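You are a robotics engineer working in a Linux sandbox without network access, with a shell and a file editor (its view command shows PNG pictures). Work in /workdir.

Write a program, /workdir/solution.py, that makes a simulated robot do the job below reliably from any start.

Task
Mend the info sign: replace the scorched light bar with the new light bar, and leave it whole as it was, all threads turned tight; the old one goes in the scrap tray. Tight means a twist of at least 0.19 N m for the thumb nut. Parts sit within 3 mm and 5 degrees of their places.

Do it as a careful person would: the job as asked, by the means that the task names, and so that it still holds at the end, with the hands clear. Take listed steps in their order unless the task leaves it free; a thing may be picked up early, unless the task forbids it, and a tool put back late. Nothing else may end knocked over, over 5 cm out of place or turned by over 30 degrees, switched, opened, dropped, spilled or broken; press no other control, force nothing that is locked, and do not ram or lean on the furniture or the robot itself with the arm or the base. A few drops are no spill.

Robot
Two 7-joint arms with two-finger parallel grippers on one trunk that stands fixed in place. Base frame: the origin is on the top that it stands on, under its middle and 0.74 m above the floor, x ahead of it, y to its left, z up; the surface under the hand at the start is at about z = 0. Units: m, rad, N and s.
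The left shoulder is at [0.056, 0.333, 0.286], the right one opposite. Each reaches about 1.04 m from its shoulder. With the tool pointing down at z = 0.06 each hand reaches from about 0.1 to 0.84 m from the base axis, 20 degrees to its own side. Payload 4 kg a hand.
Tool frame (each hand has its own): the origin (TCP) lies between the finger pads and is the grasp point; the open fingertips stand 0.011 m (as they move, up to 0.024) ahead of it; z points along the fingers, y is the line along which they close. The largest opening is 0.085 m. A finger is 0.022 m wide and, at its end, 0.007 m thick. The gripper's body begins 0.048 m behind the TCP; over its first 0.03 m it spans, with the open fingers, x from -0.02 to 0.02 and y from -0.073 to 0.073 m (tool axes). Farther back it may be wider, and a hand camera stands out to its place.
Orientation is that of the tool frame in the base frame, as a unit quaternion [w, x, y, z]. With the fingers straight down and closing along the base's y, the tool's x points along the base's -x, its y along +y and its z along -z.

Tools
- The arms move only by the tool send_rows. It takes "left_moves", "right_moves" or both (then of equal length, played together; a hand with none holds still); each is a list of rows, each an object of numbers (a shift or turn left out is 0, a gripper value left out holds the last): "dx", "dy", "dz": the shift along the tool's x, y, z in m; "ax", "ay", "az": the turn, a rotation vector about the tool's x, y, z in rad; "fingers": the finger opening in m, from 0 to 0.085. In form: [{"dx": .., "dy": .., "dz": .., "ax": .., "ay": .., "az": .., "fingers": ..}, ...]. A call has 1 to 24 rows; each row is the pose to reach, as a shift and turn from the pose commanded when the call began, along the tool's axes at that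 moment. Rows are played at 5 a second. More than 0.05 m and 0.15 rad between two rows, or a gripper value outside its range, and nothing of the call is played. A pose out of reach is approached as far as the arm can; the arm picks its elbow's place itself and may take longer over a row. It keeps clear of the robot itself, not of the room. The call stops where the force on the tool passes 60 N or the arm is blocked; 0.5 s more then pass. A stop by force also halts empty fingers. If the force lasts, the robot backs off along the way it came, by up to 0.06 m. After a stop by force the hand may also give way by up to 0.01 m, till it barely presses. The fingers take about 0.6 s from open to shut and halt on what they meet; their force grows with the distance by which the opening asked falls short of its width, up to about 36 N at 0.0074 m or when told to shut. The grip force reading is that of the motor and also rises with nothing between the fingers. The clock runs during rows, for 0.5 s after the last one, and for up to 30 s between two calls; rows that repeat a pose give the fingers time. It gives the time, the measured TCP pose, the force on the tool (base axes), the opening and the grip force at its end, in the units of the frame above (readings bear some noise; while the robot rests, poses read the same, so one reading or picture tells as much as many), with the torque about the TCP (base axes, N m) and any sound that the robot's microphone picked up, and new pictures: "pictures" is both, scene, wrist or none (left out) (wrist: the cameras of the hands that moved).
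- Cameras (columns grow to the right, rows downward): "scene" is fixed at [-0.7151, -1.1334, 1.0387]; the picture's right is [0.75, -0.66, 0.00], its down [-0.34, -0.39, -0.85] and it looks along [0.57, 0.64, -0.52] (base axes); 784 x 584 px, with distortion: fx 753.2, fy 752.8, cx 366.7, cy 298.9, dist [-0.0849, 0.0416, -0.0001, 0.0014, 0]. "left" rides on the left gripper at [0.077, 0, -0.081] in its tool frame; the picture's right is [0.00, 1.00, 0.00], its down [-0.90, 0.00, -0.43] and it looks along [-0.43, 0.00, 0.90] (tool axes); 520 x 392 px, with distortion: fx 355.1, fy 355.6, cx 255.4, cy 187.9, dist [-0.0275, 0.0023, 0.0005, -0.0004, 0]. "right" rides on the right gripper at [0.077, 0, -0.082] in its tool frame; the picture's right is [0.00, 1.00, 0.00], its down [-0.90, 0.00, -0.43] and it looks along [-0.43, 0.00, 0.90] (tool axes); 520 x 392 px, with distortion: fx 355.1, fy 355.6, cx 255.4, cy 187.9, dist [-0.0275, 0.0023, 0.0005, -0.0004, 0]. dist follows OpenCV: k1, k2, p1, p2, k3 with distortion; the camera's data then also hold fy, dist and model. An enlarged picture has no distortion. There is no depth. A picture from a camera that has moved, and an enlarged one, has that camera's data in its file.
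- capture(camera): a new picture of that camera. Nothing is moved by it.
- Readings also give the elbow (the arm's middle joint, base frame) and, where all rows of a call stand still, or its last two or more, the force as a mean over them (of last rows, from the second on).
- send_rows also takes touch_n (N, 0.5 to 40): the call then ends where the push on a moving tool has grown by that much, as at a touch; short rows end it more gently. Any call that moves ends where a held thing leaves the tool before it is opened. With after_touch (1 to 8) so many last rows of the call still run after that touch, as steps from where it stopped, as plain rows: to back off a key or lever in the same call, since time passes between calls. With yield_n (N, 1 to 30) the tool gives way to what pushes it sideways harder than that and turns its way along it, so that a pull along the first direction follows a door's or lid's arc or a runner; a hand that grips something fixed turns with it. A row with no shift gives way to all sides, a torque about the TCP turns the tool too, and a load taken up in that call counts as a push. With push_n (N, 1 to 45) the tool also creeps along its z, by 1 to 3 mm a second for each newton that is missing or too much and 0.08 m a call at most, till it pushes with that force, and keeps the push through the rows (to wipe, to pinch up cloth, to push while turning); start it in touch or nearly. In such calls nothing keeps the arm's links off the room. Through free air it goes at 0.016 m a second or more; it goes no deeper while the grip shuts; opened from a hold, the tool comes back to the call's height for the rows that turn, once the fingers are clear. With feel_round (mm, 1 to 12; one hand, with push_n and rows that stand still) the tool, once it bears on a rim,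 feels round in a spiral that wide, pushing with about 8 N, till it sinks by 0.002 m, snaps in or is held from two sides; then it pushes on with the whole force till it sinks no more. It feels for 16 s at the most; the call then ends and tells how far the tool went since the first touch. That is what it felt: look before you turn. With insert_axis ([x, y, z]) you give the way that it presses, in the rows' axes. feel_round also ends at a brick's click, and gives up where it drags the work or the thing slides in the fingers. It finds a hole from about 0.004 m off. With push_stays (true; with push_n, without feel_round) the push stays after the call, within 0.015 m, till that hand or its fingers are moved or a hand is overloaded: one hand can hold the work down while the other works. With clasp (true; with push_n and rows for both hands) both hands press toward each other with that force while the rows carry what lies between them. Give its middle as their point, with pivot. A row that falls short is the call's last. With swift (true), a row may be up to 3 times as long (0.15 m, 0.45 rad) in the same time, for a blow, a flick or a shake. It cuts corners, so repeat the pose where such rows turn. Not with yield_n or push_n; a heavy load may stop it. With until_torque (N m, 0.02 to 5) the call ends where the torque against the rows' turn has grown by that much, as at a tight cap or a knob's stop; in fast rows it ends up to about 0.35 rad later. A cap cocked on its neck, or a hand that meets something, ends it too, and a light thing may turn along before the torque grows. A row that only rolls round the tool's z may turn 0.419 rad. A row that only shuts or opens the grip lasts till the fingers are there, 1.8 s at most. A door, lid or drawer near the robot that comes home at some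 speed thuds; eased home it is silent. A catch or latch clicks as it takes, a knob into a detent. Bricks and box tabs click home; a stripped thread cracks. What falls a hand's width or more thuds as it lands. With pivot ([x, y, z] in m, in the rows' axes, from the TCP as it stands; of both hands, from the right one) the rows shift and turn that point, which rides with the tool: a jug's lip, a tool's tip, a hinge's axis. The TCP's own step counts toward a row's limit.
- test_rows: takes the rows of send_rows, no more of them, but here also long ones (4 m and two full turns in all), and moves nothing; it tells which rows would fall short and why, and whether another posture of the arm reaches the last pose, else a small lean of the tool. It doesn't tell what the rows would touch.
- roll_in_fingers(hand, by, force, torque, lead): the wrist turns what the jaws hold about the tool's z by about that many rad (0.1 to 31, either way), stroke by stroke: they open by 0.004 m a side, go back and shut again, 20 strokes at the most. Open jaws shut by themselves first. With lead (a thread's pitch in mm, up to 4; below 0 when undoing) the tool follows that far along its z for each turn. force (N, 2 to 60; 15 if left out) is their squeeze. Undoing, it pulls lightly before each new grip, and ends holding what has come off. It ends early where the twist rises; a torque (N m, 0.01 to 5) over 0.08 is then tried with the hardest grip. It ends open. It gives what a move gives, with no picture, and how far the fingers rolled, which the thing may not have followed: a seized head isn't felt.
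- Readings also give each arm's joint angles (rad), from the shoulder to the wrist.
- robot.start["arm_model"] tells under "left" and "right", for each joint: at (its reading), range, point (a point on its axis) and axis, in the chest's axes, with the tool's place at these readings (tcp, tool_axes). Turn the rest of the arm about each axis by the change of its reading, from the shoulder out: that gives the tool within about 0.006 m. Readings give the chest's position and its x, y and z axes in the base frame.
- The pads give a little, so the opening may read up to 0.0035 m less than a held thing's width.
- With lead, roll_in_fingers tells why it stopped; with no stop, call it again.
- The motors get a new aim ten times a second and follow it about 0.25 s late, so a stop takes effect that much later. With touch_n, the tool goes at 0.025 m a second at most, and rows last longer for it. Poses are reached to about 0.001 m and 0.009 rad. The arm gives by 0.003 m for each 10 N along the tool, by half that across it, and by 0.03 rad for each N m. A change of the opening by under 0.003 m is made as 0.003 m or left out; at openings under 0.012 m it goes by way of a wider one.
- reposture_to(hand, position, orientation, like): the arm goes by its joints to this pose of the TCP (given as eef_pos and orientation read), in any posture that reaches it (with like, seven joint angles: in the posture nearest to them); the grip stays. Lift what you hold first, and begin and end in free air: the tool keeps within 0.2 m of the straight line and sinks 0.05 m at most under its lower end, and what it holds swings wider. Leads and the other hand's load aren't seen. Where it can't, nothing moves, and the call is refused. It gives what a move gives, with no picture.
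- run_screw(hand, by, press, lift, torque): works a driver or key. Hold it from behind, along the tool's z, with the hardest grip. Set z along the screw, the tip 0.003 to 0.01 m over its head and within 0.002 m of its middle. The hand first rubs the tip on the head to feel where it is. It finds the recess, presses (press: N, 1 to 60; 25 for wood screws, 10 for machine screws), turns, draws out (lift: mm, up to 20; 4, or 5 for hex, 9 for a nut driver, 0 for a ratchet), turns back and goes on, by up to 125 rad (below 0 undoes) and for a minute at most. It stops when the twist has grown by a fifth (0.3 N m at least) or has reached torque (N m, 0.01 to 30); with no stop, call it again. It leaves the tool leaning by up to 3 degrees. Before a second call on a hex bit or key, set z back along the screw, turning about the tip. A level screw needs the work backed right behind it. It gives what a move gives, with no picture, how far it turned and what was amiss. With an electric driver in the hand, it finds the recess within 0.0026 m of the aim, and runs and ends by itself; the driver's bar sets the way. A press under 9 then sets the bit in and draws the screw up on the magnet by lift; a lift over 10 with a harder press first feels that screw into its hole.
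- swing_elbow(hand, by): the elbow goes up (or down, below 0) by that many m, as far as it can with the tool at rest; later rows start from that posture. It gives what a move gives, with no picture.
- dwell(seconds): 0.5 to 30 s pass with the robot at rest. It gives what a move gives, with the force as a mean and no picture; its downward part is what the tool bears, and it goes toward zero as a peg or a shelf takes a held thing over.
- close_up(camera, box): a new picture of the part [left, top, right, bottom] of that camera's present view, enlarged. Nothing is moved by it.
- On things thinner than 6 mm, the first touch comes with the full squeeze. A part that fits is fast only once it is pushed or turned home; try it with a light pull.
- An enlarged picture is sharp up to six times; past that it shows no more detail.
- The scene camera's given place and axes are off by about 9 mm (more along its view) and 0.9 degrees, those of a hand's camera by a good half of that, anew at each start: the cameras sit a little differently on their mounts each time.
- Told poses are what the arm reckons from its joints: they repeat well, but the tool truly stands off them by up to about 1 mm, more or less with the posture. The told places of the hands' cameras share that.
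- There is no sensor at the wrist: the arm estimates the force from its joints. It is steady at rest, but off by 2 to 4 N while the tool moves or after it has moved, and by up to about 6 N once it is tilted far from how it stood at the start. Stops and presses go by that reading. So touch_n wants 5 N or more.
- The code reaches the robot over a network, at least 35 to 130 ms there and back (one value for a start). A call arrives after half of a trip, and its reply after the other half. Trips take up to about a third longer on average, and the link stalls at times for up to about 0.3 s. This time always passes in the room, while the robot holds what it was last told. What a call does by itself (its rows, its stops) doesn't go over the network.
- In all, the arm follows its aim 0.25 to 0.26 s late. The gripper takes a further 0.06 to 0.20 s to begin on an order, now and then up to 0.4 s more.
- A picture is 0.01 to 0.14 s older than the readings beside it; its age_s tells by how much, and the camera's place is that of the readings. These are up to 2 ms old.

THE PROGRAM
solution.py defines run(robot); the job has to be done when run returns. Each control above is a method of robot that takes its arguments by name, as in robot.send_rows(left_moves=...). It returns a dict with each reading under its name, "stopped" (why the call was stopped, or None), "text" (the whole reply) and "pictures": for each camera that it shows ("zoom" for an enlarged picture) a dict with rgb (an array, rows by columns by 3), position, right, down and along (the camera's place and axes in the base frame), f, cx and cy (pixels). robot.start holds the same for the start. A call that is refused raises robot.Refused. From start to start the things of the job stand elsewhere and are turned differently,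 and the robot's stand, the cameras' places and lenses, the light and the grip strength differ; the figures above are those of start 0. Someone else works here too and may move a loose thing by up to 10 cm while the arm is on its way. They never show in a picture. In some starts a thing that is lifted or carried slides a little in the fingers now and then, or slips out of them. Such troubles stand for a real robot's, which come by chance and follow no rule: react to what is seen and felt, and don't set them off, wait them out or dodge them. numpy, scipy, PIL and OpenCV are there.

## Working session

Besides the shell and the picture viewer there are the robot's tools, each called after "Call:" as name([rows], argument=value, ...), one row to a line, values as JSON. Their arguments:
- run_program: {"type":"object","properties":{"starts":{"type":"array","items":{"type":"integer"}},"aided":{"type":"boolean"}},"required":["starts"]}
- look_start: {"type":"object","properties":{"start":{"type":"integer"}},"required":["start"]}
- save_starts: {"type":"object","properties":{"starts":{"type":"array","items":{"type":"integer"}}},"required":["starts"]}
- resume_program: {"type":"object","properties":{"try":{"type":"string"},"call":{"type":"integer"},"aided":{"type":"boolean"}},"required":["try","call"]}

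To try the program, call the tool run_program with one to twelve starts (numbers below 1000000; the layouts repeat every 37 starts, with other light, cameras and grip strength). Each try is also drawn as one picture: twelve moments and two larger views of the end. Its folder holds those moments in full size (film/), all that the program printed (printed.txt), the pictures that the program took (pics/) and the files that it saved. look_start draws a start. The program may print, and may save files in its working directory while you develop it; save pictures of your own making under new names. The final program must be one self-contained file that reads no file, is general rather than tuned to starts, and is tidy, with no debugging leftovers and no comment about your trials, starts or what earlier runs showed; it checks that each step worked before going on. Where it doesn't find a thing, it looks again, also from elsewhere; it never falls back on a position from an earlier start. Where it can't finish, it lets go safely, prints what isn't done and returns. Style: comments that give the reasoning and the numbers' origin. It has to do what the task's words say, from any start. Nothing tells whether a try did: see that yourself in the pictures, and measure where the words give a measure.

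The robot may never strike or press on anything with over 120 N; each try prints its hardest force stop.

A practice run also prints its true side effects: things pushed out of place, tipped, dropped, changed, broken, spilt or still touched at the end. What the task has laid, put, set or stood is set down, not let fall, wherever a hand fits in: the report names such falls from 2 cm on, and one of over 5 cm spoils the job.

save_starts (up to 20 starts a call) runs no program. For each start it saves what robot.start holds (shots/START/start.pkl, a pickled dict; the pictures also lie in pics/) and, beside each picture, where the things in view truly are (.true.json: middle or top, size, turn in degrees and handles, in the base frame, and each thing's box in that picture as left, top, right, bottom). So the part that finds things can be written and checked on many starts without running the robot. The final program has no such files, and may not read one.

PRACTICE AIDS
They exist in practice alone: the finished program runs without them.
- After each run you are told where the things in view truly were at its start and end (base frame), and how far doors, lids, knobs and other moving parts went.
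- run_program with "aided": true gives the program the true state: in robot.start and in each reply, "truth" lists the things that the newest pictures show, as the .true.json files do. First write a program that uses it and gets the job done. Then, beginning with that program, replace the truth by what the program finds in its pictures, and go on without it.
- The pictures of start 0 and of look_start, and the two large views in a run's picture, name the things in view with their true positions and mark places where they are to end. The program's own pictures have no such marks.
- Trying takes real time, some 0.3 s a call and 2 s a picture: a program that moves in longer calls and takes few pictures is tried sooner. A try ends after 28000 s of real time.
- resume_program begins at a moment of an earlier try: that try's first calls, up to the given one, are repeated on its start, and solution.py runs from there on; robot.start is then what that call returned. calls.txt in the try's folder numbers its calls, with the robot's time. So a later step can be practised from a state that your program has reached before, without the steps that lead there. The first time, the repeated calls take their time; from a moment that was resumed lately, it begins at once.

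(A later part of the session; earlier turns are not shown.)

View /workdir/dev/m.jpg

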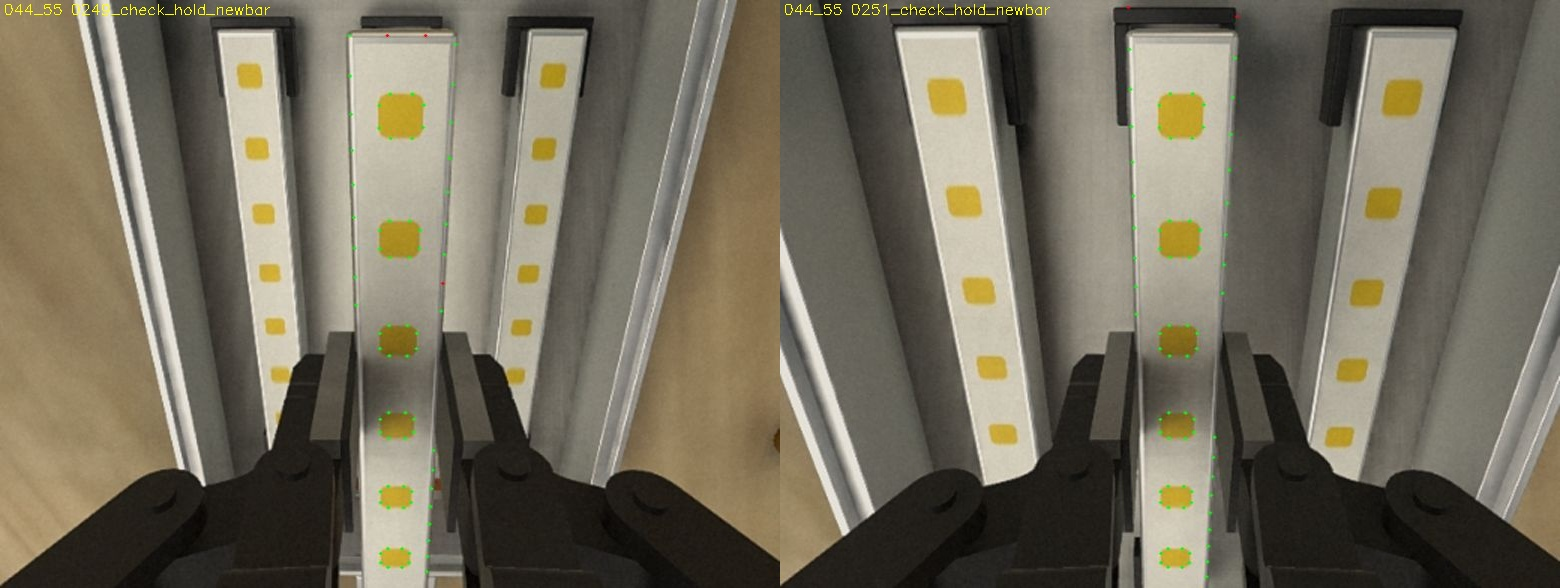

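```bash
cd /workdir && ls && wc -l src/*.py && cat src/a_geometry.py src/b_shapes.py
```

```text
dev
pics
runs
shots
solution.py
src
src_027
src_040
src_042
start0
   65 src/a_geometry.py
  172 src/b_shapes.py
  282 src/c_vision.py
  313 src/d_arm.py
  939 src/e_job.py
 1771 total
import functools
import itertools

import cv2
import numpy as np
from scipy.spatial.transform import Rotation

MM = 0.001
DEG = np.pi / 180
UP = np.array([0.0, 0.0, 1.0])


# ---------------------------------------------------------------- geometry
# A pose is a 4 x 4 matrix; lengths are in m, in the base frame unless said otherwise.

def motion(shift=(0, 0, 0), turn=(0, 0, 0)):
    pose = np.eye(4)
    pose[:3, :3] = cv2.Rodrigues(np.array(turn, float))[0]
    pose[:3, 3] = shift
    return pose


def level(x, y, z=0.0, yaw=0.0):
    return motion((x, y, z), (0, 0, yaw))


def inverse(pose):
    back = np.eye(4)
    back[:3, :3] = pose[:3, :3].T
    back[:3, 3] = -pose[:3, :3].T @ pose[:3, 3]
    return back


def apply(pose, points):
    return np.asarray(points, float) @ pose[:3, :3].T + pose[:3, 3]


def shifted(pose, by):
    return motion(by) @ pose


def raised(pose, height):
    return shifted(pose, height * UP)


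def step_between(start, end):
    """Shift and rotation vector that lead from one pose to another, in the first one's axes."""
    step = inverse(start) @ end
    return np.r_[step[:3, 3], Rotation.from_matrix(step[:3, :3]).as_rotvec()]


def yaw_of(pose):
    return np.arctan2(pose[1, 0] - pose[0, 1], pose[0, 0] + pose[1, 1])


def tilt_of(pose):
    return np.arccos(np.clip(pose[2, 2], -1, 1))


def wrap(angle):
    return (angle + np.pi) % (2 * np.pi) - np.pi


def length(vector):
    return np.linalg.norm(vector, axis=-1)


# ---------------------------------------------------------------- the parts
# Sizes were measured in the hand cameras' pictures. A part's origin lies under its middle, at
# the height of its underside; x runs along its length, and the dot of the "i" is towards +y.

RED, GREEN, BLUE, WARMTH, REDNESS, BRASS = range(6)    # the channels in which edges are sought

RIM_Z = 0.040           # top of the housing's rim and lugs: the frame lies here
FACE_Z = 0.036          # the face lies in a recess, flush with the rim
SLOT_Z = 0.005          # the bars lie on the housing's floor
SLOT_YS = (-0.046, 0.0, 0.046)
STUD_X, STUD_TOP = 0.145, 0.054
EAR = 0.005             # thickness of the frame's ears, on which the nuts bear
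RAIL_Y, RAIL_WIDTH, RAIL_TOP = 0.0785, 0.013, 0.013
NUT_RADIUS, NUT_HEIGHT = 0.0125, 0.016
BAR = np.array([0.18, 0.018, 0.015])
LED_XS = (np.arange(8) - 3.5) * 0.022
TRAY_FLOOR, TRAY_TOP = 0.004, 0.028
SHEET_WIDTH, SHEET_TOP, SHEET_LEAN, SHEET_FOOT = 0.42, 0.265, 0.135, 0.195


def rectangle(half_x, half_y, x=0.0, y=0.0):
    return np.array([(-1, -1), (1, -1), (1, 1), (-1, 1), (-1, -1)]) * (half_x, half_y) + (x, y)


def circle(radius, x=0.0, y=0.0):
    angles = np.linspace(0, 2 * np.pi, 73)
    return radius * np.c_[np.cos(angles), np.sin(angles)] + (x, y)


def along(path, gap):
    """Evenly spaced points on a path, and its direction at each."""
    path = np.asarray(path, float)
    legs = np.diff(path, axis=0)
    marks = np.r_[0, np.cumsum(length(legs))]
    count = max(1, round(marks[-1] / gap))
    places = (np.arange(count) + 0.5) * marks[-1] / count
    leg = np.searchsorted(marks, places) - 1
    ways = legs[leg] / length(legs[leg])[:, None]
    return path[leg] + ways * (places - marks[leg])[:, None], ways


def outline(path, low, high, channel, sign, gap=0.004):
    """Points along an edge: x, y, outward normal, heights of the wall's foot and top, the channel
    that shows the edge, and whether the inside (left of the path) is higher (+1) or lower in it."""
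    points, ways = along(path, gap)
    return np.c_[points, ways[:, 1], -ways[:, 0], np.tile((low, high, channel, sign), (len(points), 1))]


def both_ends(edges):
    return np.r_[edges, edges * (-1, -1, -1, -1, 1, 1, 1, 1)]


def box(half_x, half_y, low, high, x=0.0, y=0.0):
    return [(x - half_x, y - half_y, low), (x + half_x, y + half_y, high)]


class Shape:
    """What a part looks like: its edges, and boxes that stand for its body. `turn` is the angle
    after which it looks the same again. `freedom` holds a fit back in those of the six directions
    that its edges tell badly, and `slack` widens the tolerance for an outline that is only rough."""

    def __init__(self, edges, boxes, turn=2 * np.pi, freedom=(1, 1, 1, 1, 1, 1), slack=1):
        self.edges = np.vstack([np.zeros((0, 8)), *edges])
        self.boxes = np.array(boxes, float).reshape(-1, 2, 3)
        self.turn, self.freedom, self.slack = turn, np.array(freedom), slack
        self.size = tuple(self.boxes.ravel())

    def at(self, pose):
        """The same shape at a level pose, in which it is turned little or end for end."""
        edges, turn = self.edges.copy(), level(0, 0, 0, yaw_of(pose))[:2, :2]
        edges[:, :2] = edges[:, :2] @ turn.T + pose[:2, 3]
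        edges[:, 2:4] = edges[:, 2:4] @ turn.T
        edges[:, 4:6] += pose[2, 3]
        return Shape([edges], np.sort(self.boxes * (*np.sign(np.diag(turn)), 1), 1) + pose[:3, 3])

    def corners(self):
        return np.array([corner for low, high in self.boxes for corner in itertools.product(*zip(low, high))])

    def __add__(self, other):
        return Shape([self.edges, other.edges], np.r_[self.boxes, other.boxes])

    def seen_from(self, eye):
        """The outline's points, their directions, and their channels and signs. A wall that faces
        the eye is bounded by its foot, one that faces away by its top."""
        edges = self.edges
        facing = np.sum((eye[:2] - edges[:, :2]) * edges[:, 2:4], 1) > 0
        return (np.c_[edges[:, :2], np.where(facing, edges[:, 4], edges[:, 5])],
                np.c_[-edges[:, 3], edges[:, 2], np.zeros(len(edges))], edges[:, 6:])


class Drum(Shape):
    """A convex shape: from any side, its outline is the hull of its two rims."""

    def seen_from(self, eye):
        rims = np.r_[self.edges[:, [0, 1, 4]], self.edges[:, [0, 1, 5]]]
        turned = Rotation.align_vectors([UP], [eye])[0].apply(rims)
        image = turned[:, :2] / (length(eye) - turned[:, 2:])
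        hull = cv2.convexHull(image.astype(np.float32), returnPoints=False).ravel()
        points, ways = along(rims[np.r_[hull, hull[0]]], 0.002)
        return points, ways, np.tile(self.edges[0, 6:], (len(points), 1))


# The frame's corners are bevelled, which shortens its walls by about 0.4 mm at either end.
FRAME = Shape(
    [outline(rectangle(0.1119, 0.0719)[::-1], 0.0005, 0.0127, RED, -1),
     both_ends(outline([(0.125, 0.022), (0.125, 0.085), (-0.125, 0.085), (-0.125, 0.022)],
                       0.0005, 0.0127, RED, -1)),
     both_ends(outline([(0.130, -0.018), (0.160, -0.018), (0.160, 0.018), (0.130, 0.018)],
                       0.0005, 0.0048, RED, -1))],
    [box(0.125, 0.0065, 0, RAIL_TOP, y=y) for y in (-RAIL_Y, RAIL_Y)]
    + [box(0.0065, 0.085, 0, RAIL_TOP, x=x) for x in (-0.1185, 0.1185)]
    + [box(0.0175, 0.018, 0, EAR, x=x) for x in (-0.1425, 0.1425)])
FACE = Shape(
    [outline(circle(0.064), 0.004, 0.004, RED, -1),
     outline(rectangle(0.0108, 0.0298, y=-0.015), 0.004, 0.0215, RED, 1),
     outline(circle(0.0119, y=0.036), 0.004, 0.0215, RED, 1)],
    [box(0.1215, 0.0815, 0, 0.004), box(0.011, 0.030, 0.004, 0.0215, y=-0.015),
     box(0.009, 0.009, 0.004, 0.0215, y=0.036)])
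# The nut's top has a chamfer, so its outline lies a little lower. Its edge shifts by a pixel with
# what lies behind it, and one view tells neither its height nor its tilt.
NUT = Drum([outline(circle(NUT_RADIUS), 0, NUT_HEIGHT - 0.0006, BRASS, 1, gap=0.0015)],
           [box(0.009, 0.009, 0, NUT_HEIGHT)], turn=0, freedom=(1, 1, 0.25, 0.01, 0.01, 0.001), slack=1.5)
SIGN = FRAME.at(level(0, 0, RIM_Z)) + FACE.at(level(0, 0, FACE_Z))
# The housing's bright walls mirror the bench, so its outline is always that of its top.
HOUSING = Shape(
    [both_ends(outline([(0.125, 0.022), (0.125, 0.085), (-0.125, 0.085), (-0.125, 0.022)],
                       RIM_Z, RIM_Z, WARMTH, -1)),
     both_ends(outline([(0.130, -0.018), (0.1596, -0.018), (0.1596, 0.018), (0.130, 0.018)],
                       0.0396, 0.0396, WARMTH, -1))],
    [box(0.003, 0.085, 0, RIM_Z, x=x) for x in (-0.122, 0.122)]
    + [box(0.125, 0.003, 0, RIM_Z, y=y) for y in (-0.082, 0.082)]
    + [box(0.017, 0.018, 0, 0.0396, x=x) for x in (-0.1425, 0.1425)])
CRADLES = Shape(
    [both_ends(outline([(0.070, -0.0126), (0.0936, -0.0126), (0.0936, 0.0126), (0.070, 0.0126),
                        (0.070, 0.0096), (0.0906, 0.0096), (0.0906, -0.0096), (0.070, -0.0096),
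                        (0.070, -0.0126)], 0, 0.0075, RED, -1, gap=0.002))],
    [box(0.011, 0.0015, 0, 0.007, x=x, y=y) for x in (-0.082, 0.082) for y in (-0.0111, 0.0111)]
    + [box(0.0015, 0.0126, 0, 0.007, x=x) for x in (-0.0921, 0.0921)])
# A bar's walls mirror their surroundings, but its white top stands out everywhere.
bar_outline = functools.partial(outline, low=BAR[2], high=BAR[2], channel=BLUE)
bar_shape = functools.partial(Shape, boxes=[box(*BAR[:2] / 2, 0, BAR[2])], turn=np.pi, freedom=(1, 1, 1, 0.05, 1, 1))
NEW_BAR = bar_shape([bar_outline(rectangle(0.0894, 0.0084), sign=1, gap=0.006)]
                    + [bar_outline(rectangle(0.0036, 0.0037, x=x), sign=-1, gap=0.0036) for x in LED_XS])
# Of the scorched bar only the ends are white; the burn lies between them, and the diodes are dark.
OLD_BAR = bar_shape([both_ends(np.vstack([
    bar_outline([(0.066, -0.0085), (0.0897, -0.0085), (0.0897, 0.0085), (0.066, 0.0085)], sign=1),
    bar_outline([(0.075, -0.0037), (0.0806, -0.0037), (0.0806, 0.0037), (0.075, 0.0037)], sign=-1, gap=0.002),
    bar_outline(rectangle(0.0036, 0.0038, x=LED_XS[-2]), sign=-1, gap=0.0036, channel=RED),
    bar_outline([(-0.0715, -0.0035), (-0.067, -0.0057), (-0.0617, -0.0074),
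                 (0.0617, -0.0074), (0.067, -0.0057), (0.0715, -0.0035)], sign=-1)]))])
# A bar on its side or back shows bare metal, which is mostly brighter than what lies beside it.
# Either way it is within 1.5 mm of a square rod.
ROD = BAR[1:].mean()
BARE_BAR = bar_shape([outline(rectangle(0.0895, ROD / 2), ROD, ROD, BLUE, 1)], slack=1.5)
# The tray narrows under its rim, so the foot of a wall looks higher than it is.
TRAY = Shape([both_ends(outline(side, 0.006, TRAY_TOP - MM, REDNESS, 1, gap=0.005))
              for side in ([(-0.11, -0.0545), (0.11, -0.0545)], [(0.1195, -0.045), (0.1195, 0.045)])],
             [box(0.0015, 0.054, 0, TRAY_TOP - MM, x=x) for x in (-0.118, 0.118)]
             + [box(0.119, 0.0015, 0, TRAY_TOP - MM, y=y) for y in (-0.053, 0.053)],
             turn=np.pi, freedom=(1, 1, 0.005, 0.005, 0.005, 1), slack=2)
# The leaflet is an A3 sheet that leans back towards +y; its origin is the middle of its foot. It is
# brighter than all round it, but only its colour tells its edge from the lines printed on it.
SHEET_EDGES = np.vstack(
    [outline([(-SHEET_WIDTH / 2, 0), (SHEET_WIDTH / 2, 0)], 0, 0, BLUE, 1, gap=0.01),
     outline([(SHEET_WIDTH / 2, SHEET_LEAN), (-SHEET_WIDTH / 2, SHEET_LEAN)], SHEET_TOP, SHEET_TOP,
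             BLUE, 1, gap=0.01)]
    + [outline([(side * SHEET_WIDTH / 2, share * SHEET_LEAN + side * y) for y in (-MM, MM)],
               share * SHEET_TOP, share * SHEET_TOP, BLUE, 1)
       for side in (-1, 1) for share in np.linspace(0.02, 0.98, 25)])
LEAFLET = Shape([SHEET_EDGES, [(*edge[:6], WARMTH, -1) for edge in SHEET_EDGES]], [], slack=2)
```

```bash
cd /workdir && cat src/c_vision.py
```

```text
# ---------------------------------------------------------------- seeing

class Camera:
    """What is learnt about a camera: how it truly sits on its mount, and its colour cast."""

    def __init__(self):
        self.mount = np.eye(4)
        self.gain = np.ones(3, np.float32)


def finger_reach(opening):
    """How far the fingertips stand ahead of the TCP (the linkage swings them on an arc)."""
    return np.interp(opening, (0.025, 0.05, 0.085), (0.024, 0.021, 0.011))


class View:
    def __init__(self, picture, camera, tool=None, opening=0.0):
        self.camera, self.tool = camera, tool
        self.told = np.eye(4)
        self.told[:3] = np.transpose([picture[key] for key in ("right", "down", "along", "position")])
        self.focal = np.array([picture["f"], picture.get("fy", picture["f"])])
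        self.centre = np.array([picture["cx"], picture["cy"]])
        self.dist = np.r_[picture.get("dist", []), np.zeros(4)][:4]
        self.rgb = np.asarray(picture["rgb"], np.float32) / 255
        self.size = np.array(self.rgb.shape[1::-1])
        self.opening = opening
        self.refresh()

    def refresh(self):
        """Works out what depends on the camera's calibration."""
        self.pose = self.told @ self.camera.mount
        red, green, blue = cv2.split(cv2.GaussianBlur(self.rgb * self.camera.gain, (0, 0), 0.7))
        # Wood has 1.38 times as much green as blue, brass far more. That channel is capped, so that
        # a nut's dark wall and bright top look alike.
        self.channels = np.array([red, green, blue, (red - blue) / (red + blue + 0.05),
                                  (red - green) / (red + green + 0.05),
                                  np.minimum(1.5 * (green - 1.38 * blue), 0.12)])
        self.clear = np.ones(self.rgb.shape[:2], np.uint8)
        if self.tool is not None:
            self.mask_fingers()

    def mask_fingers(self):
        tip, inner = finger_reach(self.opening), self.opening / 2
        pad = [(x, y, z) for x in (-0.012, 0.012) for y in (inner - 0.001, inner + 0.009)
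               for z in (tip + 0.001, tip - 0.04)]
        pad += [(x, inner + 0.016, tip - 0.010) for x in (-0.012, 0.012)]
        pad += [(x, inner + 0.022, tip - 0.040) for x in (-0.014, 0.014)]
        link = [(x, y, z) for x in (-0.02, 0.02) for y, z in (
            (inner, tip - 0.036), (inner + 0.022, tip - 0.036), (0.5 * inner + 0.05, -0.045),
            (0.002, -0.055), (0.07, -0.06))]
        for corners, side in itertools.product((pad, link), (1, -1)):
            pixels = self.project(apply(self.tool, np.multiply(corners, (1, side, 1))), lens=False)
            cv2.fillConvexPoly(self.clear, cv2.convexHull(pixels.astype(np.int32)), 0)

    def project(self, points, pose=None, lens=True):
        local = apply(inverse(self.pose if pose is None else pose), points)
        flat = local[..., :2] / np.maximum(local[..., 2:], 0.005)
        if lens:
            k1, k2, p1, p2 = self.dist
            x, y = flat[..., 0], flat[..., 1]
            r2 = np.minimum(x * x + y * y, 2.0)
            flat = flat * (1 + k1 * r2 + k2 * r2 * r2)[..., None] + np.stack(
                [2 * p1 * x * y + p2 * (r2 + 2 * x * x), p1 * (r2 + 2 * y * y) + 2 * p2 * x * y], -1)
        return flat * self.focal + self.centre

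    def shows(self, pixels, border=1):
        inside = np.all((pixels > border) & (pixels < self.size - 1 - border), -1)
        column, row = np.moveaxis(np.clip(pixels, 0, self.size - 1).astype(int), -1, 0)
        return inside & (self.clear[row, column] > 0)

    def sample(self, channel, pixels):
        return cv2.remap(self.channels[channel], pixels.astype(np.float32), None, cv2.INTER_LINEAR,
                         borderMode=cv2.BORDER_REPLICATE)


class Thing:
    """A shape at a pose. After a fit, `shown` is the number of its edge points in view, and
    `support` the share of them that were found where that pose puts them."""

    def __init__(self, shape, pose, name=""):
        self.shape, self.pose, self.name = shape, pose, name
        self.support, self.shown = 0.0, 0
        self.rest = 0.0      # the height at which it lies level; None if that isn't known
        self.lost = False

    def gaps(self, points):
        """The distance from each point to its body."""
        local = apply(inverse(self.pose), points)
        return np.min([length(local - np.clip(local, low, high)) for low, high in self.shape.boxes], 0)

    def hides(self, eye, points):
        """Which lines from the eye to the points pass through its body."""
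        back = inverse(self.pose)
        start = apply(back, eye)
        ray = apply(back, points) - start
        shrunk = self.shape.boxes + np.array([[0.4 * MM], [-0.4 * MM]])
        ends = (shrunk - start)[:, :, None] / np.where(abs(ray) < 1e-9, 1e-9, ray)
        enter, leave = ends.min(1).max(-1), ends.max(1).min(-1)
        return np.any((enter < leave) & (enter < 1) & (leave > 0), 0)


def hidden(view, points, things):
    """Which points lie behind any of the things."""
    behind = np.zeros(len(points), bool)
    for thing in things:
        behind |= thing.hides(view.pose[:3, 3], points)
    return behind


def visible_edges(view, thing, others):
    """A thing's outline in a view: points in its own frame, their pixels, the outward normals in
    the picture, channels and signs."""
    points, ways, kinds = thing.shape.seen_from(apply(inverse(thing.pose), view.pose[:3, 3]))
    world = apply(thing.pose, points)
    pixels = view.project(world)
    keep = view.shows(pixels, 3) & ~hidden(view, world, [thing, *others])
    ahead = view.project(apply(thing.pose, points + MM * ways))[keep] - pixels[keep]
    normals = np.c_[-ahead[:, 1], ahead[:, 0]] / length(ahead)[:, None]
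    return points[keep], pixels[keep], normals, kinds[keep, 0].astype(int), kinds[keep, 1]


def find_edges(view, pixels, normals, channels, signs, reach):
    """How far out along each normal the strongest edge of the right sign lies (pixels), and its
    steepness (change per pixel)."""
    steps = np.arange(-reach - 1.5, reach + 1.6, 0.5)
    line = pixels[:, None] + normals[:, None] * steps[:, None]
    values = np.zeros(line.shape[:2], np.float32)
    for channel in np.unique(channels):
        values[channels == channel] = view.sample(channel, line[channels == channel])
    slope = (values[:, :-4] + values[:, 1:-3] - values[:, 3:-1] - values[:, 4:]) * signs[:, None] / 3
    slope *= view.shows(line[:, :-4]) & view.shows(line[:, 4:])
    steps = steps[2:-2]
    peak = (slope[:, 1:-1] >= slope[:, :-2]) & (slope[:, 1:-1] > slope[:, 2:])
    best = np.argmax(peak * slope[:, 1:-1] * (1 - 0.5 * (steps[1:-1] / reach) ** 2), 1)
    rows = np.arange(len(best))
    before, top, after = (slope[rows, best + k] for k in range(3))
    between = 0.25 * (before - after) / np.minimum(before - 2 * top + after, -1e-6)
    bloom = 0.17 * signs * (channels <= BLUE)    # blur moves an edge towards its dark side
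    return steps[best + 1] + np.clip(between, -0.25, 0.25) - bloom, top * peak[rows, best]


FAINT = 0.012       # the least steepness that counts as an edge: about three times the grain's
LYING = np.array([50 * MM, 50 * MM, 1 * MM, 0.2 * DEG, 0.2 * DEG, 30 * DEG])
STEADY = np.array([1.5 * MM, 1.5 * MM, 1 * MM, 0.2 * DEG, 0.2 * DEG, 0.2 * DEG])
LOOSE = np.array([50 * MM, 50 * MM, 20 * MM, 10 * DEG, 10 * DEG, 30 * DEG])
MOUNT = np.array([5 * MM] * 3 + [0.6 * DEG] * 3)    # the stated error of a hand camera's place


def fit(thing, views, spread=LYING, reach=12, others=(), calibrate=False):
    """Moves a thing until its edges lie on those in the views (robust Gauss-Newton, with the search
    narrowing from `reach` pixels). `spread` is how far it may plausibly be from its present pose,
    in its own axes. With `calibrate`, the mount of the views' camera is solved for as well."""
    start, camera = thing.pose, views[0].camera if calibrate else None
    spread = np.r_[spread * thing.shape.freedom, MOUNT if calibrate else []]
    state = np.zeros(len(spread))
    if calibrate:
        state[6:] = step_between(np.eye(4), camera.mount)

    def project(view, points, state):
        pose = view.told @ motion(state[6:9], state[9:]) if calibrate else view.pose
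        return view.project(apply(start @ motion(state[:3], state[3:6]), points), pose)

    finest = 2 * thing.shape.slack
    for reach in [*np.geomspace(reach, finest, 2 + int(2 * np.log2(reach / finest))), finest]:
        slopes, misses, trusts = [np.zeros((0, len(state)))], [[]], [[]]
        for view in views:
            points, pixels, normals, channels, signs = visible_edges(view, thing, others)
            if len(points):
                miss, steepness = find_edges(view, pixels, normals, channels, signs, round(reach))
                slopes.append(np.transpose([
                    np.sum((project(view, points, state + nudge) - pixels) * normals, 1) / 1e-5
                    for nudge in 1e-5 * np.eye(len(state))]))
                misses.append(miss)
                trusts.append((steepness > FAINT) * np.minimum(steepness / (4 * FAINT), 1))
        slopes, misses, trusts = np.vstack(slopes), np.hstack(misses), np.hstack(trusts)
        change = np.zeros(len(state))
        for scale in np.geomspace(reach, max(reach / 6, 0.4), 6):
            # Neighbouring points share their errors, so each counts as good to 1 pixel only.
            weights = trusts / (1 + ((misses - slopes @ change) / scale) ** 2) ** 2
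            change = np.linalg.solve(slopes.T * weights @ slopes + np.diag(spread ** -2.0),
                                     slopes.T * weights @ misses - state / spread ** 2)
        state += change
        thing.pose = start @ motion(state[:3], state[3:6])
        if calibrate:
            camera.mount = motion(state[6:9], state[9:])
            for view in views:
                view.pose = view.told @ camera.mount
    thing.shown = len(misses)
    thing.support = np.sum((trusts > 0) & (abs(misses - slopes @ change) < 0.6 * finest)) / max(thing.shown, 1)
    return thing


class Plan:
    """A map of part of the bench seen from straight above; rows run along y, columns along x."""

    def __init__(self, low, high, cell):
        self.low, self.high, self.cell = np.array(low, float), high, cell
        self.xy = np.stack(np.meshgrid(*[np.arange(a, b, cell) for a, b in zip(low, high)]), -1)

    @classmethod
    def round(cls, point, reach):
        return cls(point[:2] - reach, point[:2] + reach, 0.002)

    def points(self, height=0.0):
        return np.dstack([self.xy, np.full(self.xy.shape[:2], height)])

    def pixels(self, view, height):
        return view.project(self.points(height))

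    def at(self, layer, points):
        """A layer's values under some points; nothing is known beyond the map."""
        cells = np.round((np.asarray(points)[..., :2] - self.low) / self.cell).astype(int)
        within = np.clip(cells, 0, np.array(layer.shape[::-1]) - 1)
        return layer[within[..., 1], within[..., 0]] * np.all(cells == within, -1)

    def slopes(self, views, channel, height, others):
        """The direction of edges at that height, averaged over the views: what lies at another
        height shifts from view to view and fades."""
        total, count = np.zeros(self.xy.shape), 0
        for view in views:
            pixels = self.pixels(view, height)
            shown = view.shows(pixels)
            shown[shown] = ~hidden(view, self.points(height)[shown], others)
            shown = cv2.erode(shown.astype(np.uint8), np.ones((5, 5)))[..., None]
            picture = cv2.GaussianBlur(view.sample(channel, pixels), (0, 0), 1.0)
            slope = np.dstack(np.gradient(picture)[::-1])
            total = total + shown * slope / (length(slope)[..., None] + 1.5 * FAINT)
            count = count + shown
        return cv2.GaussianBlur((total / np.maximum(count, 1)).astype(np.float32), (0, 0), 0.8)


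def search(shape, views, plan, height=0.0, others=(), most=4):
    """The level poses on a plan at which a shape's outline best agrees with the edges in the views,
    best first."""
    edges = shape.edges
    layers = np.c_[edges[:, 6], np.round(edges[:, 5] / 0.03)]
    groups = [edges[np.all(layers == layer, 1)] for layer in np.unique(layers, axis=0)]
    fields = [plan.slopes(views, int(group[0, 6]), height + group[:, 4:6].mean(), others) for group in groups]
    half = int(length(edges[:, :2]).max() / plan.cell) + 2
    fields = [np.pad(field, ((half, half), (half, half), (0, 0))) for field in fields]
    yaws = np.linspace(0, shape.turn, int(shape.turn * half / 2.5) + 1, endpoint=False)
    best, best_yaw = np.full(plan.xy.shape[:2], -1.0), np.zeros(plan.xy.shape[:2])
    for yaw in yaws:
        rotation, score = level(0, 0, 0, yaw)[:2, :2].T, 0
        for group, field in zip(groups, fields):
            columns, rows = np.round(group[:, :2] @ rotation / plan.cell).astype(int).T + half
            pattern = np.zeros((2 * half + 1, 2 * half + 1, 2), np.float32)
            np.add.at(pattern, (rows, columns), -group[:, 7:] * group[:, 2:4] @ rotation / len(edges))
            score = score + cv2.matchTemplate(field, pattern, cv2.TM_CCORR)
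        best_yaw[score > best] = yaw
        best = np.maximum(best, score)
    poses = []
    for _ in range(most):
        peak = np.unravel_index(np.argmax(best), best.shape)
        poses.append(level(*plan.xy[peak], height, best_yaw[peak]))
        covered = abs(apply(inverse(poses[-1]), plan.points())[..., :2]) < abs(edges[:, :2]).max(0) + plan.cell
        best[covered.all(-1)] = -1
    return poses


def balance_colours(camera, views):
    """Most of what a hand sees is the wooden bench; the colour cast is undone by giving that wood
    the colour it has in neutral light."""
    colours = np.vstack([view.rgb[view.clear > 0][::7] for view in views])
    warm = colours[colours[:, 0] > 1.2 * colours[:, 2]]
    camera.gain = (np.array([0.60, 0.51, 0.37]) / np.median(warm, 0)).astype(np.float32)
    for view in views:
        view.refresh()


def bare_bench(views, plan):
    """Where most of the views that show a spot show wood."""
    votes = np.zeros(plan.xy.shape[:2])
    for view in views:
        pixels = plan.pixels(view, 0.0)
        red, warmth, redness = (view.sample(channel, pixels) for channel in (RED, WARMTH, REDNESS))
        grain = np.sqrt(np.maximum(cv2.blur(red * red, (5, 5)) - cv2.blur(red, (5, 5)) ** 2, 0)) / (red + 0.05)
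        wood = (abs(warmth - 0.23) < 0.1) & (abs(redness - 0.078) < 0.035) & (red > 0.25) & (grain < 0.1)
        votes += view.shows(pixels) * np.where(wood, 1.01, -1)
    return votes > 0
```

```bash
cd /workdir && cat src/d_arm.py
```

```text
# ---------------------------------------------------------------- the arms
# Lengths and limits are those of the robot's arm model. The right arm mirrors the left one.

SHOULDER = np.array([0.06, 0.33, 0.286])
UPPER_ARM, FOREARM, HAND = 0.4208, 0.3144, 0.3095
CRANK = 0.012           # the upper arm lies this far beside the shoulder and the forearm
JOINT_ENDS = np.array([3.054, 2.199, 3.054, 2.531, 3.054, 2.042, 3.054])
OPEN = 0.085
CRUISE = 0.085          # things are carried this high: the sign with its nuts stands 0.061 high
SHORTFALL = 0.004       # fingers that touch something this near to their aim still get a grip
ROLL_STEP = 0.41        # the most that a row may roll round the tool's z
ROW_KEYS = ("dx", "dy", "dz", "ax", "ay", "az")


class Trouble(Exception):
    """Something went otherwise than planned. The step is looked at afresh and tried again."""


def pointing_down(x, y, z, yaw, tilt=0.0):
    """A tool pose whose camera looks along `yaw`. A tilt above zero leans the wrist that way too,
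    which lifts the camera."""
    return level(x, y, z, yaw) @ motion(turn=(0, np.pi + tilt, 0))


def aimed_at(point, height, yaw, tilt):
    """The tool pose, at a height, whose camera has a point in the middle of its picture."""
    tool = pointing_down(0, 0, height, yaw, tilt)
    eye, ray = apply(tool, (0.077, 0, -0.082)), tool[:3, :3] @ (-0.43, 0, 0.90)    # as it is mounted
    return shifted(tool, point - eye - ray * (point[2] - eye[2]) / ray[2])


def turns(axis, angles):
    return Rotation.from_rotvec(np.outer(angles, np.eye(3)[axis])).as_matrix()


def gap_to_line(points, start, end):
    way = end - start
    share = np.sum((points - start) * way, -1) / np.sum(way * way, -1)
    return length(points - start - np.clip(share, 0, 1)[..., None] * way)


def hand_balls(opening):
    """Balls (x, y, z in the tool's frame, radius) that stand for fingers, knuckles, wrist, camera."""
    tip = finger_reach(opening) - 0.004
    half = [(x, opening / 2 + 0.004, tip, 0.004) for x in (-0.007, 0.007)]
    half += [(0, opening / 2 + 0.006, tip - 0.025, 0.011), (0, 0.03 + 0.27 * opening, -0.062, 0.024)]
    wrist = [(0, 0, -back, 0.05) for back in (0.11, 0.17, 0.24, HAND)]
    return np.r_[half, np.multiply(half, (1, -1, 1, 1)), wrist, [(0.08, 0, -0.095, 0.035)]]


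class Room:
    """What the arms keep clear of, besides each other."""

    # The arms' columns, and the foot and pole of the mast between them: two ends and a radius. The
    # robot itself keeps a wider berth round the upper part of a column.
    POSTS = [(SHOULDER * (1, side, low), SHOULDER * (1, side, 1), radius)
             for side in (1, -1) for low, radius in ((0, 0.055), (0.5, 0.078))] + [
        (np.zeros(3), 0.09 * UP, 0.07), (0.09 * UP, np.array([-0.15, 0, 0.9]), 0.04)]

    def __init__(self):
        self.leaflet = None

    def lowest_flight(self):
        """Until it is known where the leaflet stands, everything passes over its top."""
        return CRUISE - 0.017 if self.leaflet else SHEET_TOP + 0.04

    def gaps(self, points, things=()):
        gaps = np.min([gap_to_line(points, *ends) - radius for *ends, radius in self.POSTS], 0)
        if self.leaflet:
            x, y, z = np.moveaxis(apply(inverse(self.leaflet.pose), points), -1, 0)
            before = (z * SHEET_LEAN - y * SHEET_TOP) / np.hypot(SHEET_LEAN, SHEET_TOP)
            outside = np.max([abs(x) - SHEET_WIDTH / 2, before, y - SHEET_FOOT, z - SHEET_TOP], 0)
            gaps = np.minimum(gaps, outside - 0.01)
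        low = points[..., 2] < 0.15
        for thing in things:
            gaps[low] = np.minimum(gaps[low], thing.gaps(points[low]))
        return gaps


class Arm:
    def __init__(self, robot, name, room):
        self.robot, self.name, self.room = robot, name, room
        self.side = 1 if name == "left" else -1
        self.mirror = np.diag([1.0, self.side, 1.0, 1.0])
        self.shoulder = SHOULDER * (1, self.side, 1)
        self.camera, self.other = Camera(), None
        self.resting = self.postures(pointing_down(0.2, self.side * 0.62, 0.45, -self.side * np.pi / 2))[0]
        self.load, self.hold = None, None    # the part in the fingers, and its pose in the tool's frame
        self.shunned = []                    # poses that it failed to get to
        self.pressed = False                 # whether a push has taken its aim off the tool
        self.read(robot.start)

    def read(self, reply):
        w, x, y, z = reply[self.name + "_orientation"]
        self.pose = motion(reply[self.name + "_eef_pos"], Rotation.from_quat([x, y, z, w]).as_rotvec())
        self.joints = np.array(reply[self.name + "_joint angles"])
        self.force = np.array(reply[self.name + "_contact_force"])
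        self.torque = np.array(reply[self.name + "_wrist_torque"])
        self.opening = reply[self.name + "_grip_width"]
        if self.load:
            self.load.pose = self.pose @ self.hold

    def bearing(self, point):
        x, y = point[:2] - self.shoulder[:2]
        return np.arctan2(y, x)

    # ---- reckoning

    def postures(self, tools):
        """Joint angles that reach some tool poses with the elbow straight up."""
        tools = self.mirror @ np.reshape(tools, (-1, 4, 4)) @ self.mirror
        out = tools[:, :3, 3] - HAND * tools[:, :3, 2] - SHOULDER
        bearing = np.arctan2(out[:, 1], out[:, 0])
        bend = np.arccos(np.clip((length(out) ** 2 - UPPER_ARM ** 2 - FOREARM ** 2)
                                 / (2 * UPPER_ARM * FOREARM), -1, 1))
        lean = (np.arctan2(length(out[:, :2]), out[:, 2])
                - np.arctan2(FOREARM * np.sin(bend), UPPER_ARM + FOREARM * np.cos(bend)))
        wrist = turns(1, -lean - bend) @ turns(2, -bearing) @ tools[:, :3, :3]
        sign = np.where(wrist[:, 0, 2] < 0, -1, 1)    # of two ways, the one that rolls the forearm less
        return np.c_[-bearing, lean, 0 * lean, bend,
                     np.arctan2(sign * wrist[:, 1, 2], sign * wrist[:, 0, 2]),
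                     sign * np.arccos(np.clip(wrist[:, 2, 2], -1, 1)),
                     np.arctan2(-sign * wrist[:, 2, 1], sign * wrist[:, 2, 0])]

    def chain(self, joints):
        """Elbows, wrists and tool poses at some joint angles."""
        q = np.reshape(joints, (-1, 7)).T
        upper = turns(2, -q[0]) @ turns(1, q[1])
        fore = upper @ turns(2, q[2]) @ turns(1, q[3])
        elbows = SHOULDER + upper @ (0, CRANK, UPPER_ARM)
        wrists = elbows + fore @ (0, -CRANK, FOREARM)
        tools = np.tile(np.eye(4), (len(elbows), 1, 1))
        tools[:, :3, :3] = fore @ turns(2, q[4]) @ turns(1, q[5]) @ turns(2, q[6] - np.pi)
        tools[:, :3, 3] = wrists + HAND * tools[:, :3, 2]
        return elbows @ self.mirror[:3, :3], wrists @ self.mirror[:3, :3], self.mirror @ tools @ self.mirror

    def clearance(self, joints, balls, other_joints, things=(), floor=-np.inf):
        """For each posture, the least gap between anything else and the forearm or balls that ride
        with the tool."""
        elbows, wrists, tools = self.chain(joints)
        points = np.einsum("nij,mj->nmi", tools[:, :3, :3], balls[:, :3]) + tools[:, None, :3, 3]
        own = np.minimum(gap_to_line(points, self.shoulder, elbows[:, None]) - 0.05, points[..., 2] - floor)
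        points = np.concatenate([points, np.linspace(elbows, wrists, 5, axis=1)], 1)
        elbow, wrist, tool = (place[0] for place in self.other.chain(other_joints))
        limbs = [(self.other.shoulder, elbow, 0.075), (elbow, wrist, 0.06), (wrist, tool[:3, 3], 0.12)]
        gaps = np.min([self.room.gaps(points, things)]
                      + [gap_to_line(points, *ends) - radius for *ends, radius in limbs], 0)
        return np.minimum(np.min(own - balls[:, 3], 1), np.min(gaps - np.r_[balls[:, 3], [0.045] * 5], 1))

    def strain(self, tools, opening, things=(), lifts=(0,)):
        """How awkward it is to be at each tool pose and at some heights straight over it: 0 for
        comfortable, about 1 at a joint's end or next to an obstacle, infinite for impossible."""
        tools, balls = np.reshape(tools, (-1, 4, 4)), hand_balls(opening)
        total, first = np.zeros(len(tools)), self.postures(tools)
        floor = np.where(balls[:, 3] > 0.02, 0, -np.inf)    # only the fingers come close to the bench
        for lift in lifts:
            able = np.flatnonzero(np.isfinite(total))
            if not len(able):
                break
            joints = self.postures(raised(tools[able], lift))
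            spare = np.minimum(np.min(JOINT_ENDS - abs(joints), 1), (joints[:, 3] - 0.15) / 2)
            spare[np.max(abs(joints - first[able]), 1) > 1.2] = 0    # the wrist would have to flip
            gap = np.full(len(able), -1.0)
            if np.any(spare > 0.06):
                gap[spare > 0.06] = self.clearance(joints[spare > 0.06], balls, self.other.resting, things, floor)
            cost = (np.maximum(1 - spare / 0.35, 0) ** 2 + np.maximum(1 - gap / 0.02, 0) ** 2
                    + 0.5 * np.maximum(1 - abs(joints[:, 5]) / 0.35, 0) ** 2)    # a straight wrist
            total[able] = np.maximum(total[able], np.where(gap > 0, cost, np.inf))
        for pose in self.shunned:
            total += 2 * (length(tools[:, :2, 3] - pose[:2, 3]) < 0.05) * (tools[:, :3, 0] @ pose[:3, 0] > 0.9)
        return total

    def effort(self, tools):
        """The longest way that a joint has to go to each tool pose, in rad."""
        return np.max(abs(self.postures(tools) - self.joints), 1)

    def route(self, goal):
        """The shortest clear chain of postures to a pose, by up to two stops in the open."""
        stops = [self.joints, self.postures(goal)[0]]
        for near, far, swing, reach, height in itertools.product(
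                stops[:2], stops[:2], (0, -0.35, 0.35), (0.32, 0.5), (0.14, 0.22, 0.33, 0.48)):
            ahead = self.postures(pointing_down(*self.shoulder[:2] + (reach, 0), height, 0))[0]
            stops.append(np.r_[near[0] + swing, ahead[1:6], far[6]])
        over_ends = self.postures([raised(end, height) for end in (self.pose, goal) for height in (0.08, 0.2)])
        stops += [joints for joints in over_ends if np.all(abs(joints) < JOINT_ENDS - 0.05) and joints[3] > 0.2]
        balls, floor = hand_balls(self.opening), self.room.lowest_flight()
        if self.load:
            corners = apply(self.hold, self.load.shape.corners())
            balls = np.r_[balls, np.c_[corners, np.zeros(len(corners))]]

        def least_gap(joints):
            return self.clearance(joints, balls, self.other.joints, floor=floor).min()

        enough = min(0.01, least_gap(stops[:2]) - 0.003)
        clear = functools.cache(lambda a, b: least_gap(np.linspace(stops[a], stops[b], 40)) > enough)

        def distance(way):
            return sum(length(stops[a] - stops[b]) for a, b in zip(way, way[1:]))

        for count in range(3):
            ways = [(0, *between, 1) for between in itertools.permutations(range(2, len(stops)), count)]
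            for way in sorted(ways, key=distance):
                if all(map(clear, way, way[1:])):
                    return [stops[index] for index in way]
        self.fail(goal, "finds no clear way")

    # ---- moving

    def command(self, call, **arguments):
        """Makes a call that moves this arm, and returns why it was stopped or refused, if it was."""
        try:
            reply = call(**arguments)
        except self.robot.Refused as refusal:
            return str(refusal)
        self.read(reply)
        if self.load and self.opening < self.load.width - 0.005:
            part, self.load = self.load, None
            part.lost = True
            raise Trouble(f"the {part.name} slipped out of the fingers")
        return reply["stopped"]

    def send(self, rows, **options):
        self.pressed |= "push_n" in options
        return self.command(self.robot.send_rows, **{self.name + "_moves": rows}, **options)

    def reposture(self, tool, joints):
        self.pressed = False
        x, y, z, w = Rotation.from_matrix(tool[:3, :3]).as_quat().tolist()
        return self.command(self.robot.reposture_to, hand=self.name, position=tool[:3, 3].tolist(),
                            orientation=[w, x, y, z], like=joints.tolist())

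    def settle(self):
        """A push leaves the aim some mm beside the tool, and rows count from the aim. Going to where
        the tool already is brings the two together."""
        if self.pressed:
            self.reposture(self.pose, self.joints)

    def grip(self, opening):
        if abs(opening - self.opening) > 0.002:
            self.send([{"fingers": float(opening)}])

    def slide(self, goal, step=0.04, **options):
        """Goes straight to a pose. Returns True if a touch or a stop ended the move before that."""
        while True:
            way = step_between(self.pose, goal)
            count = int(max(length(way[:3]) / step, length(way[3:]) / 0.13)) + 1
            rows = [dict(zip(ROW_KEYS, (way * k / count).tolist())) for k in range(1, min(count, 24) + 1)]
            if self.send(rows, **options):
                return True
            if count <= 24:
                self.check_arrival(goal)
                return False

    def check_arrival(self, goal):
        """Rows that fall short aren't reported as a stop."""
        miss = step_between(self.pose, goal)
        if length(miss[:3]) > 0.006 or length(miss[3:]) > 0.05:
            self.fail(goal, "fell short of its aim")

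    def fail(self, goal, how):
        """Notes a pose that wasn't reached, so that the next try prefers another."""
        self.shunned.append(goal)
        raise Trouble(f"the {self.name} arm {how}")

    def approach(self, goal, step=0.04):
        """Goes straight to a pose, slowly enough to stop at anything that is in the way."""
        if self.slide(goal, step, touch_n=8) and length(self.pose[:3, 3] - goal[:3, 3]) > SHORTFALL:
            self.fail(goal, "met something on its way")

    def lowest_point(self):
        balls = hand_balls(self.opening)
        lowest = np.min(apply(self.pose, balls[:, :3])[:, 2] - balls[:, 3])
        if self.load:
            lowest = min(lowest, apply(self.load.pose, self.load.shape.corners())[:, 2].min())
        return lowest

    def rise(self):
        lacking = self.room.lowest_flight() + 0.017 - self.lowest_point()
        if lacking > 0.005:
            self.slide(raised(self.pose, lacking))

    def travel(self, goal):
        """Goes to a pose in the open, and arrives with the elbow up."""
        self.rise()
        if abs(self.joints[2]) > 0.3:    # long rolls swing the elbow out, and the way back would dip
            self.command(self.robot.swing_elbow, hand=self.name, by=0.3)
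        stops = self.route(goal)
        for start, end in zip(stops, stops[1:]):
            # Wide swings are made in parts, or the tool would stray too far from the straight line.
            count = int(np.max(abs(end - start) / (1.2, 1.2, 2.5, 2.5, 1.5, 0.8, 2.5))) + 1
            for joints in np.linspace(start, end, count + 1)[1:]:
                if self.reposture(self.chain(joints)[2][0], joints):
                    self.fail(goal, "couldn't go its way")
        self.check_arrival(goal)

    def rest(self):
        """Waits high up on its own side, where it is out of the other arm's way."""
        goal = self.chain(np.r_[self.resting[:6], np.clip(self.joints[6], -2, 2)])[2][0]
        if length(self.pose[:3, 3] - goal[:3, 3]) > 0.02:
            self.travel(goal)

    def look(self):
        picture = self.robot.capture(camera=self.name)["pictures"][self.name]
        return View(picture, self.camera, self.pose, self.opening)


def roll(start, end, sink=0.0):
    """Rows that roll the tool from one angle to another, while it goes `sink` along its z."""
    count = int(abs(end - start) / ROLL_STEP) + 1
    return [{"az": float(start + (end - start) * k / count), "dz": float(sink * k / count)}
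            for k in range(1, count + 1)]
```

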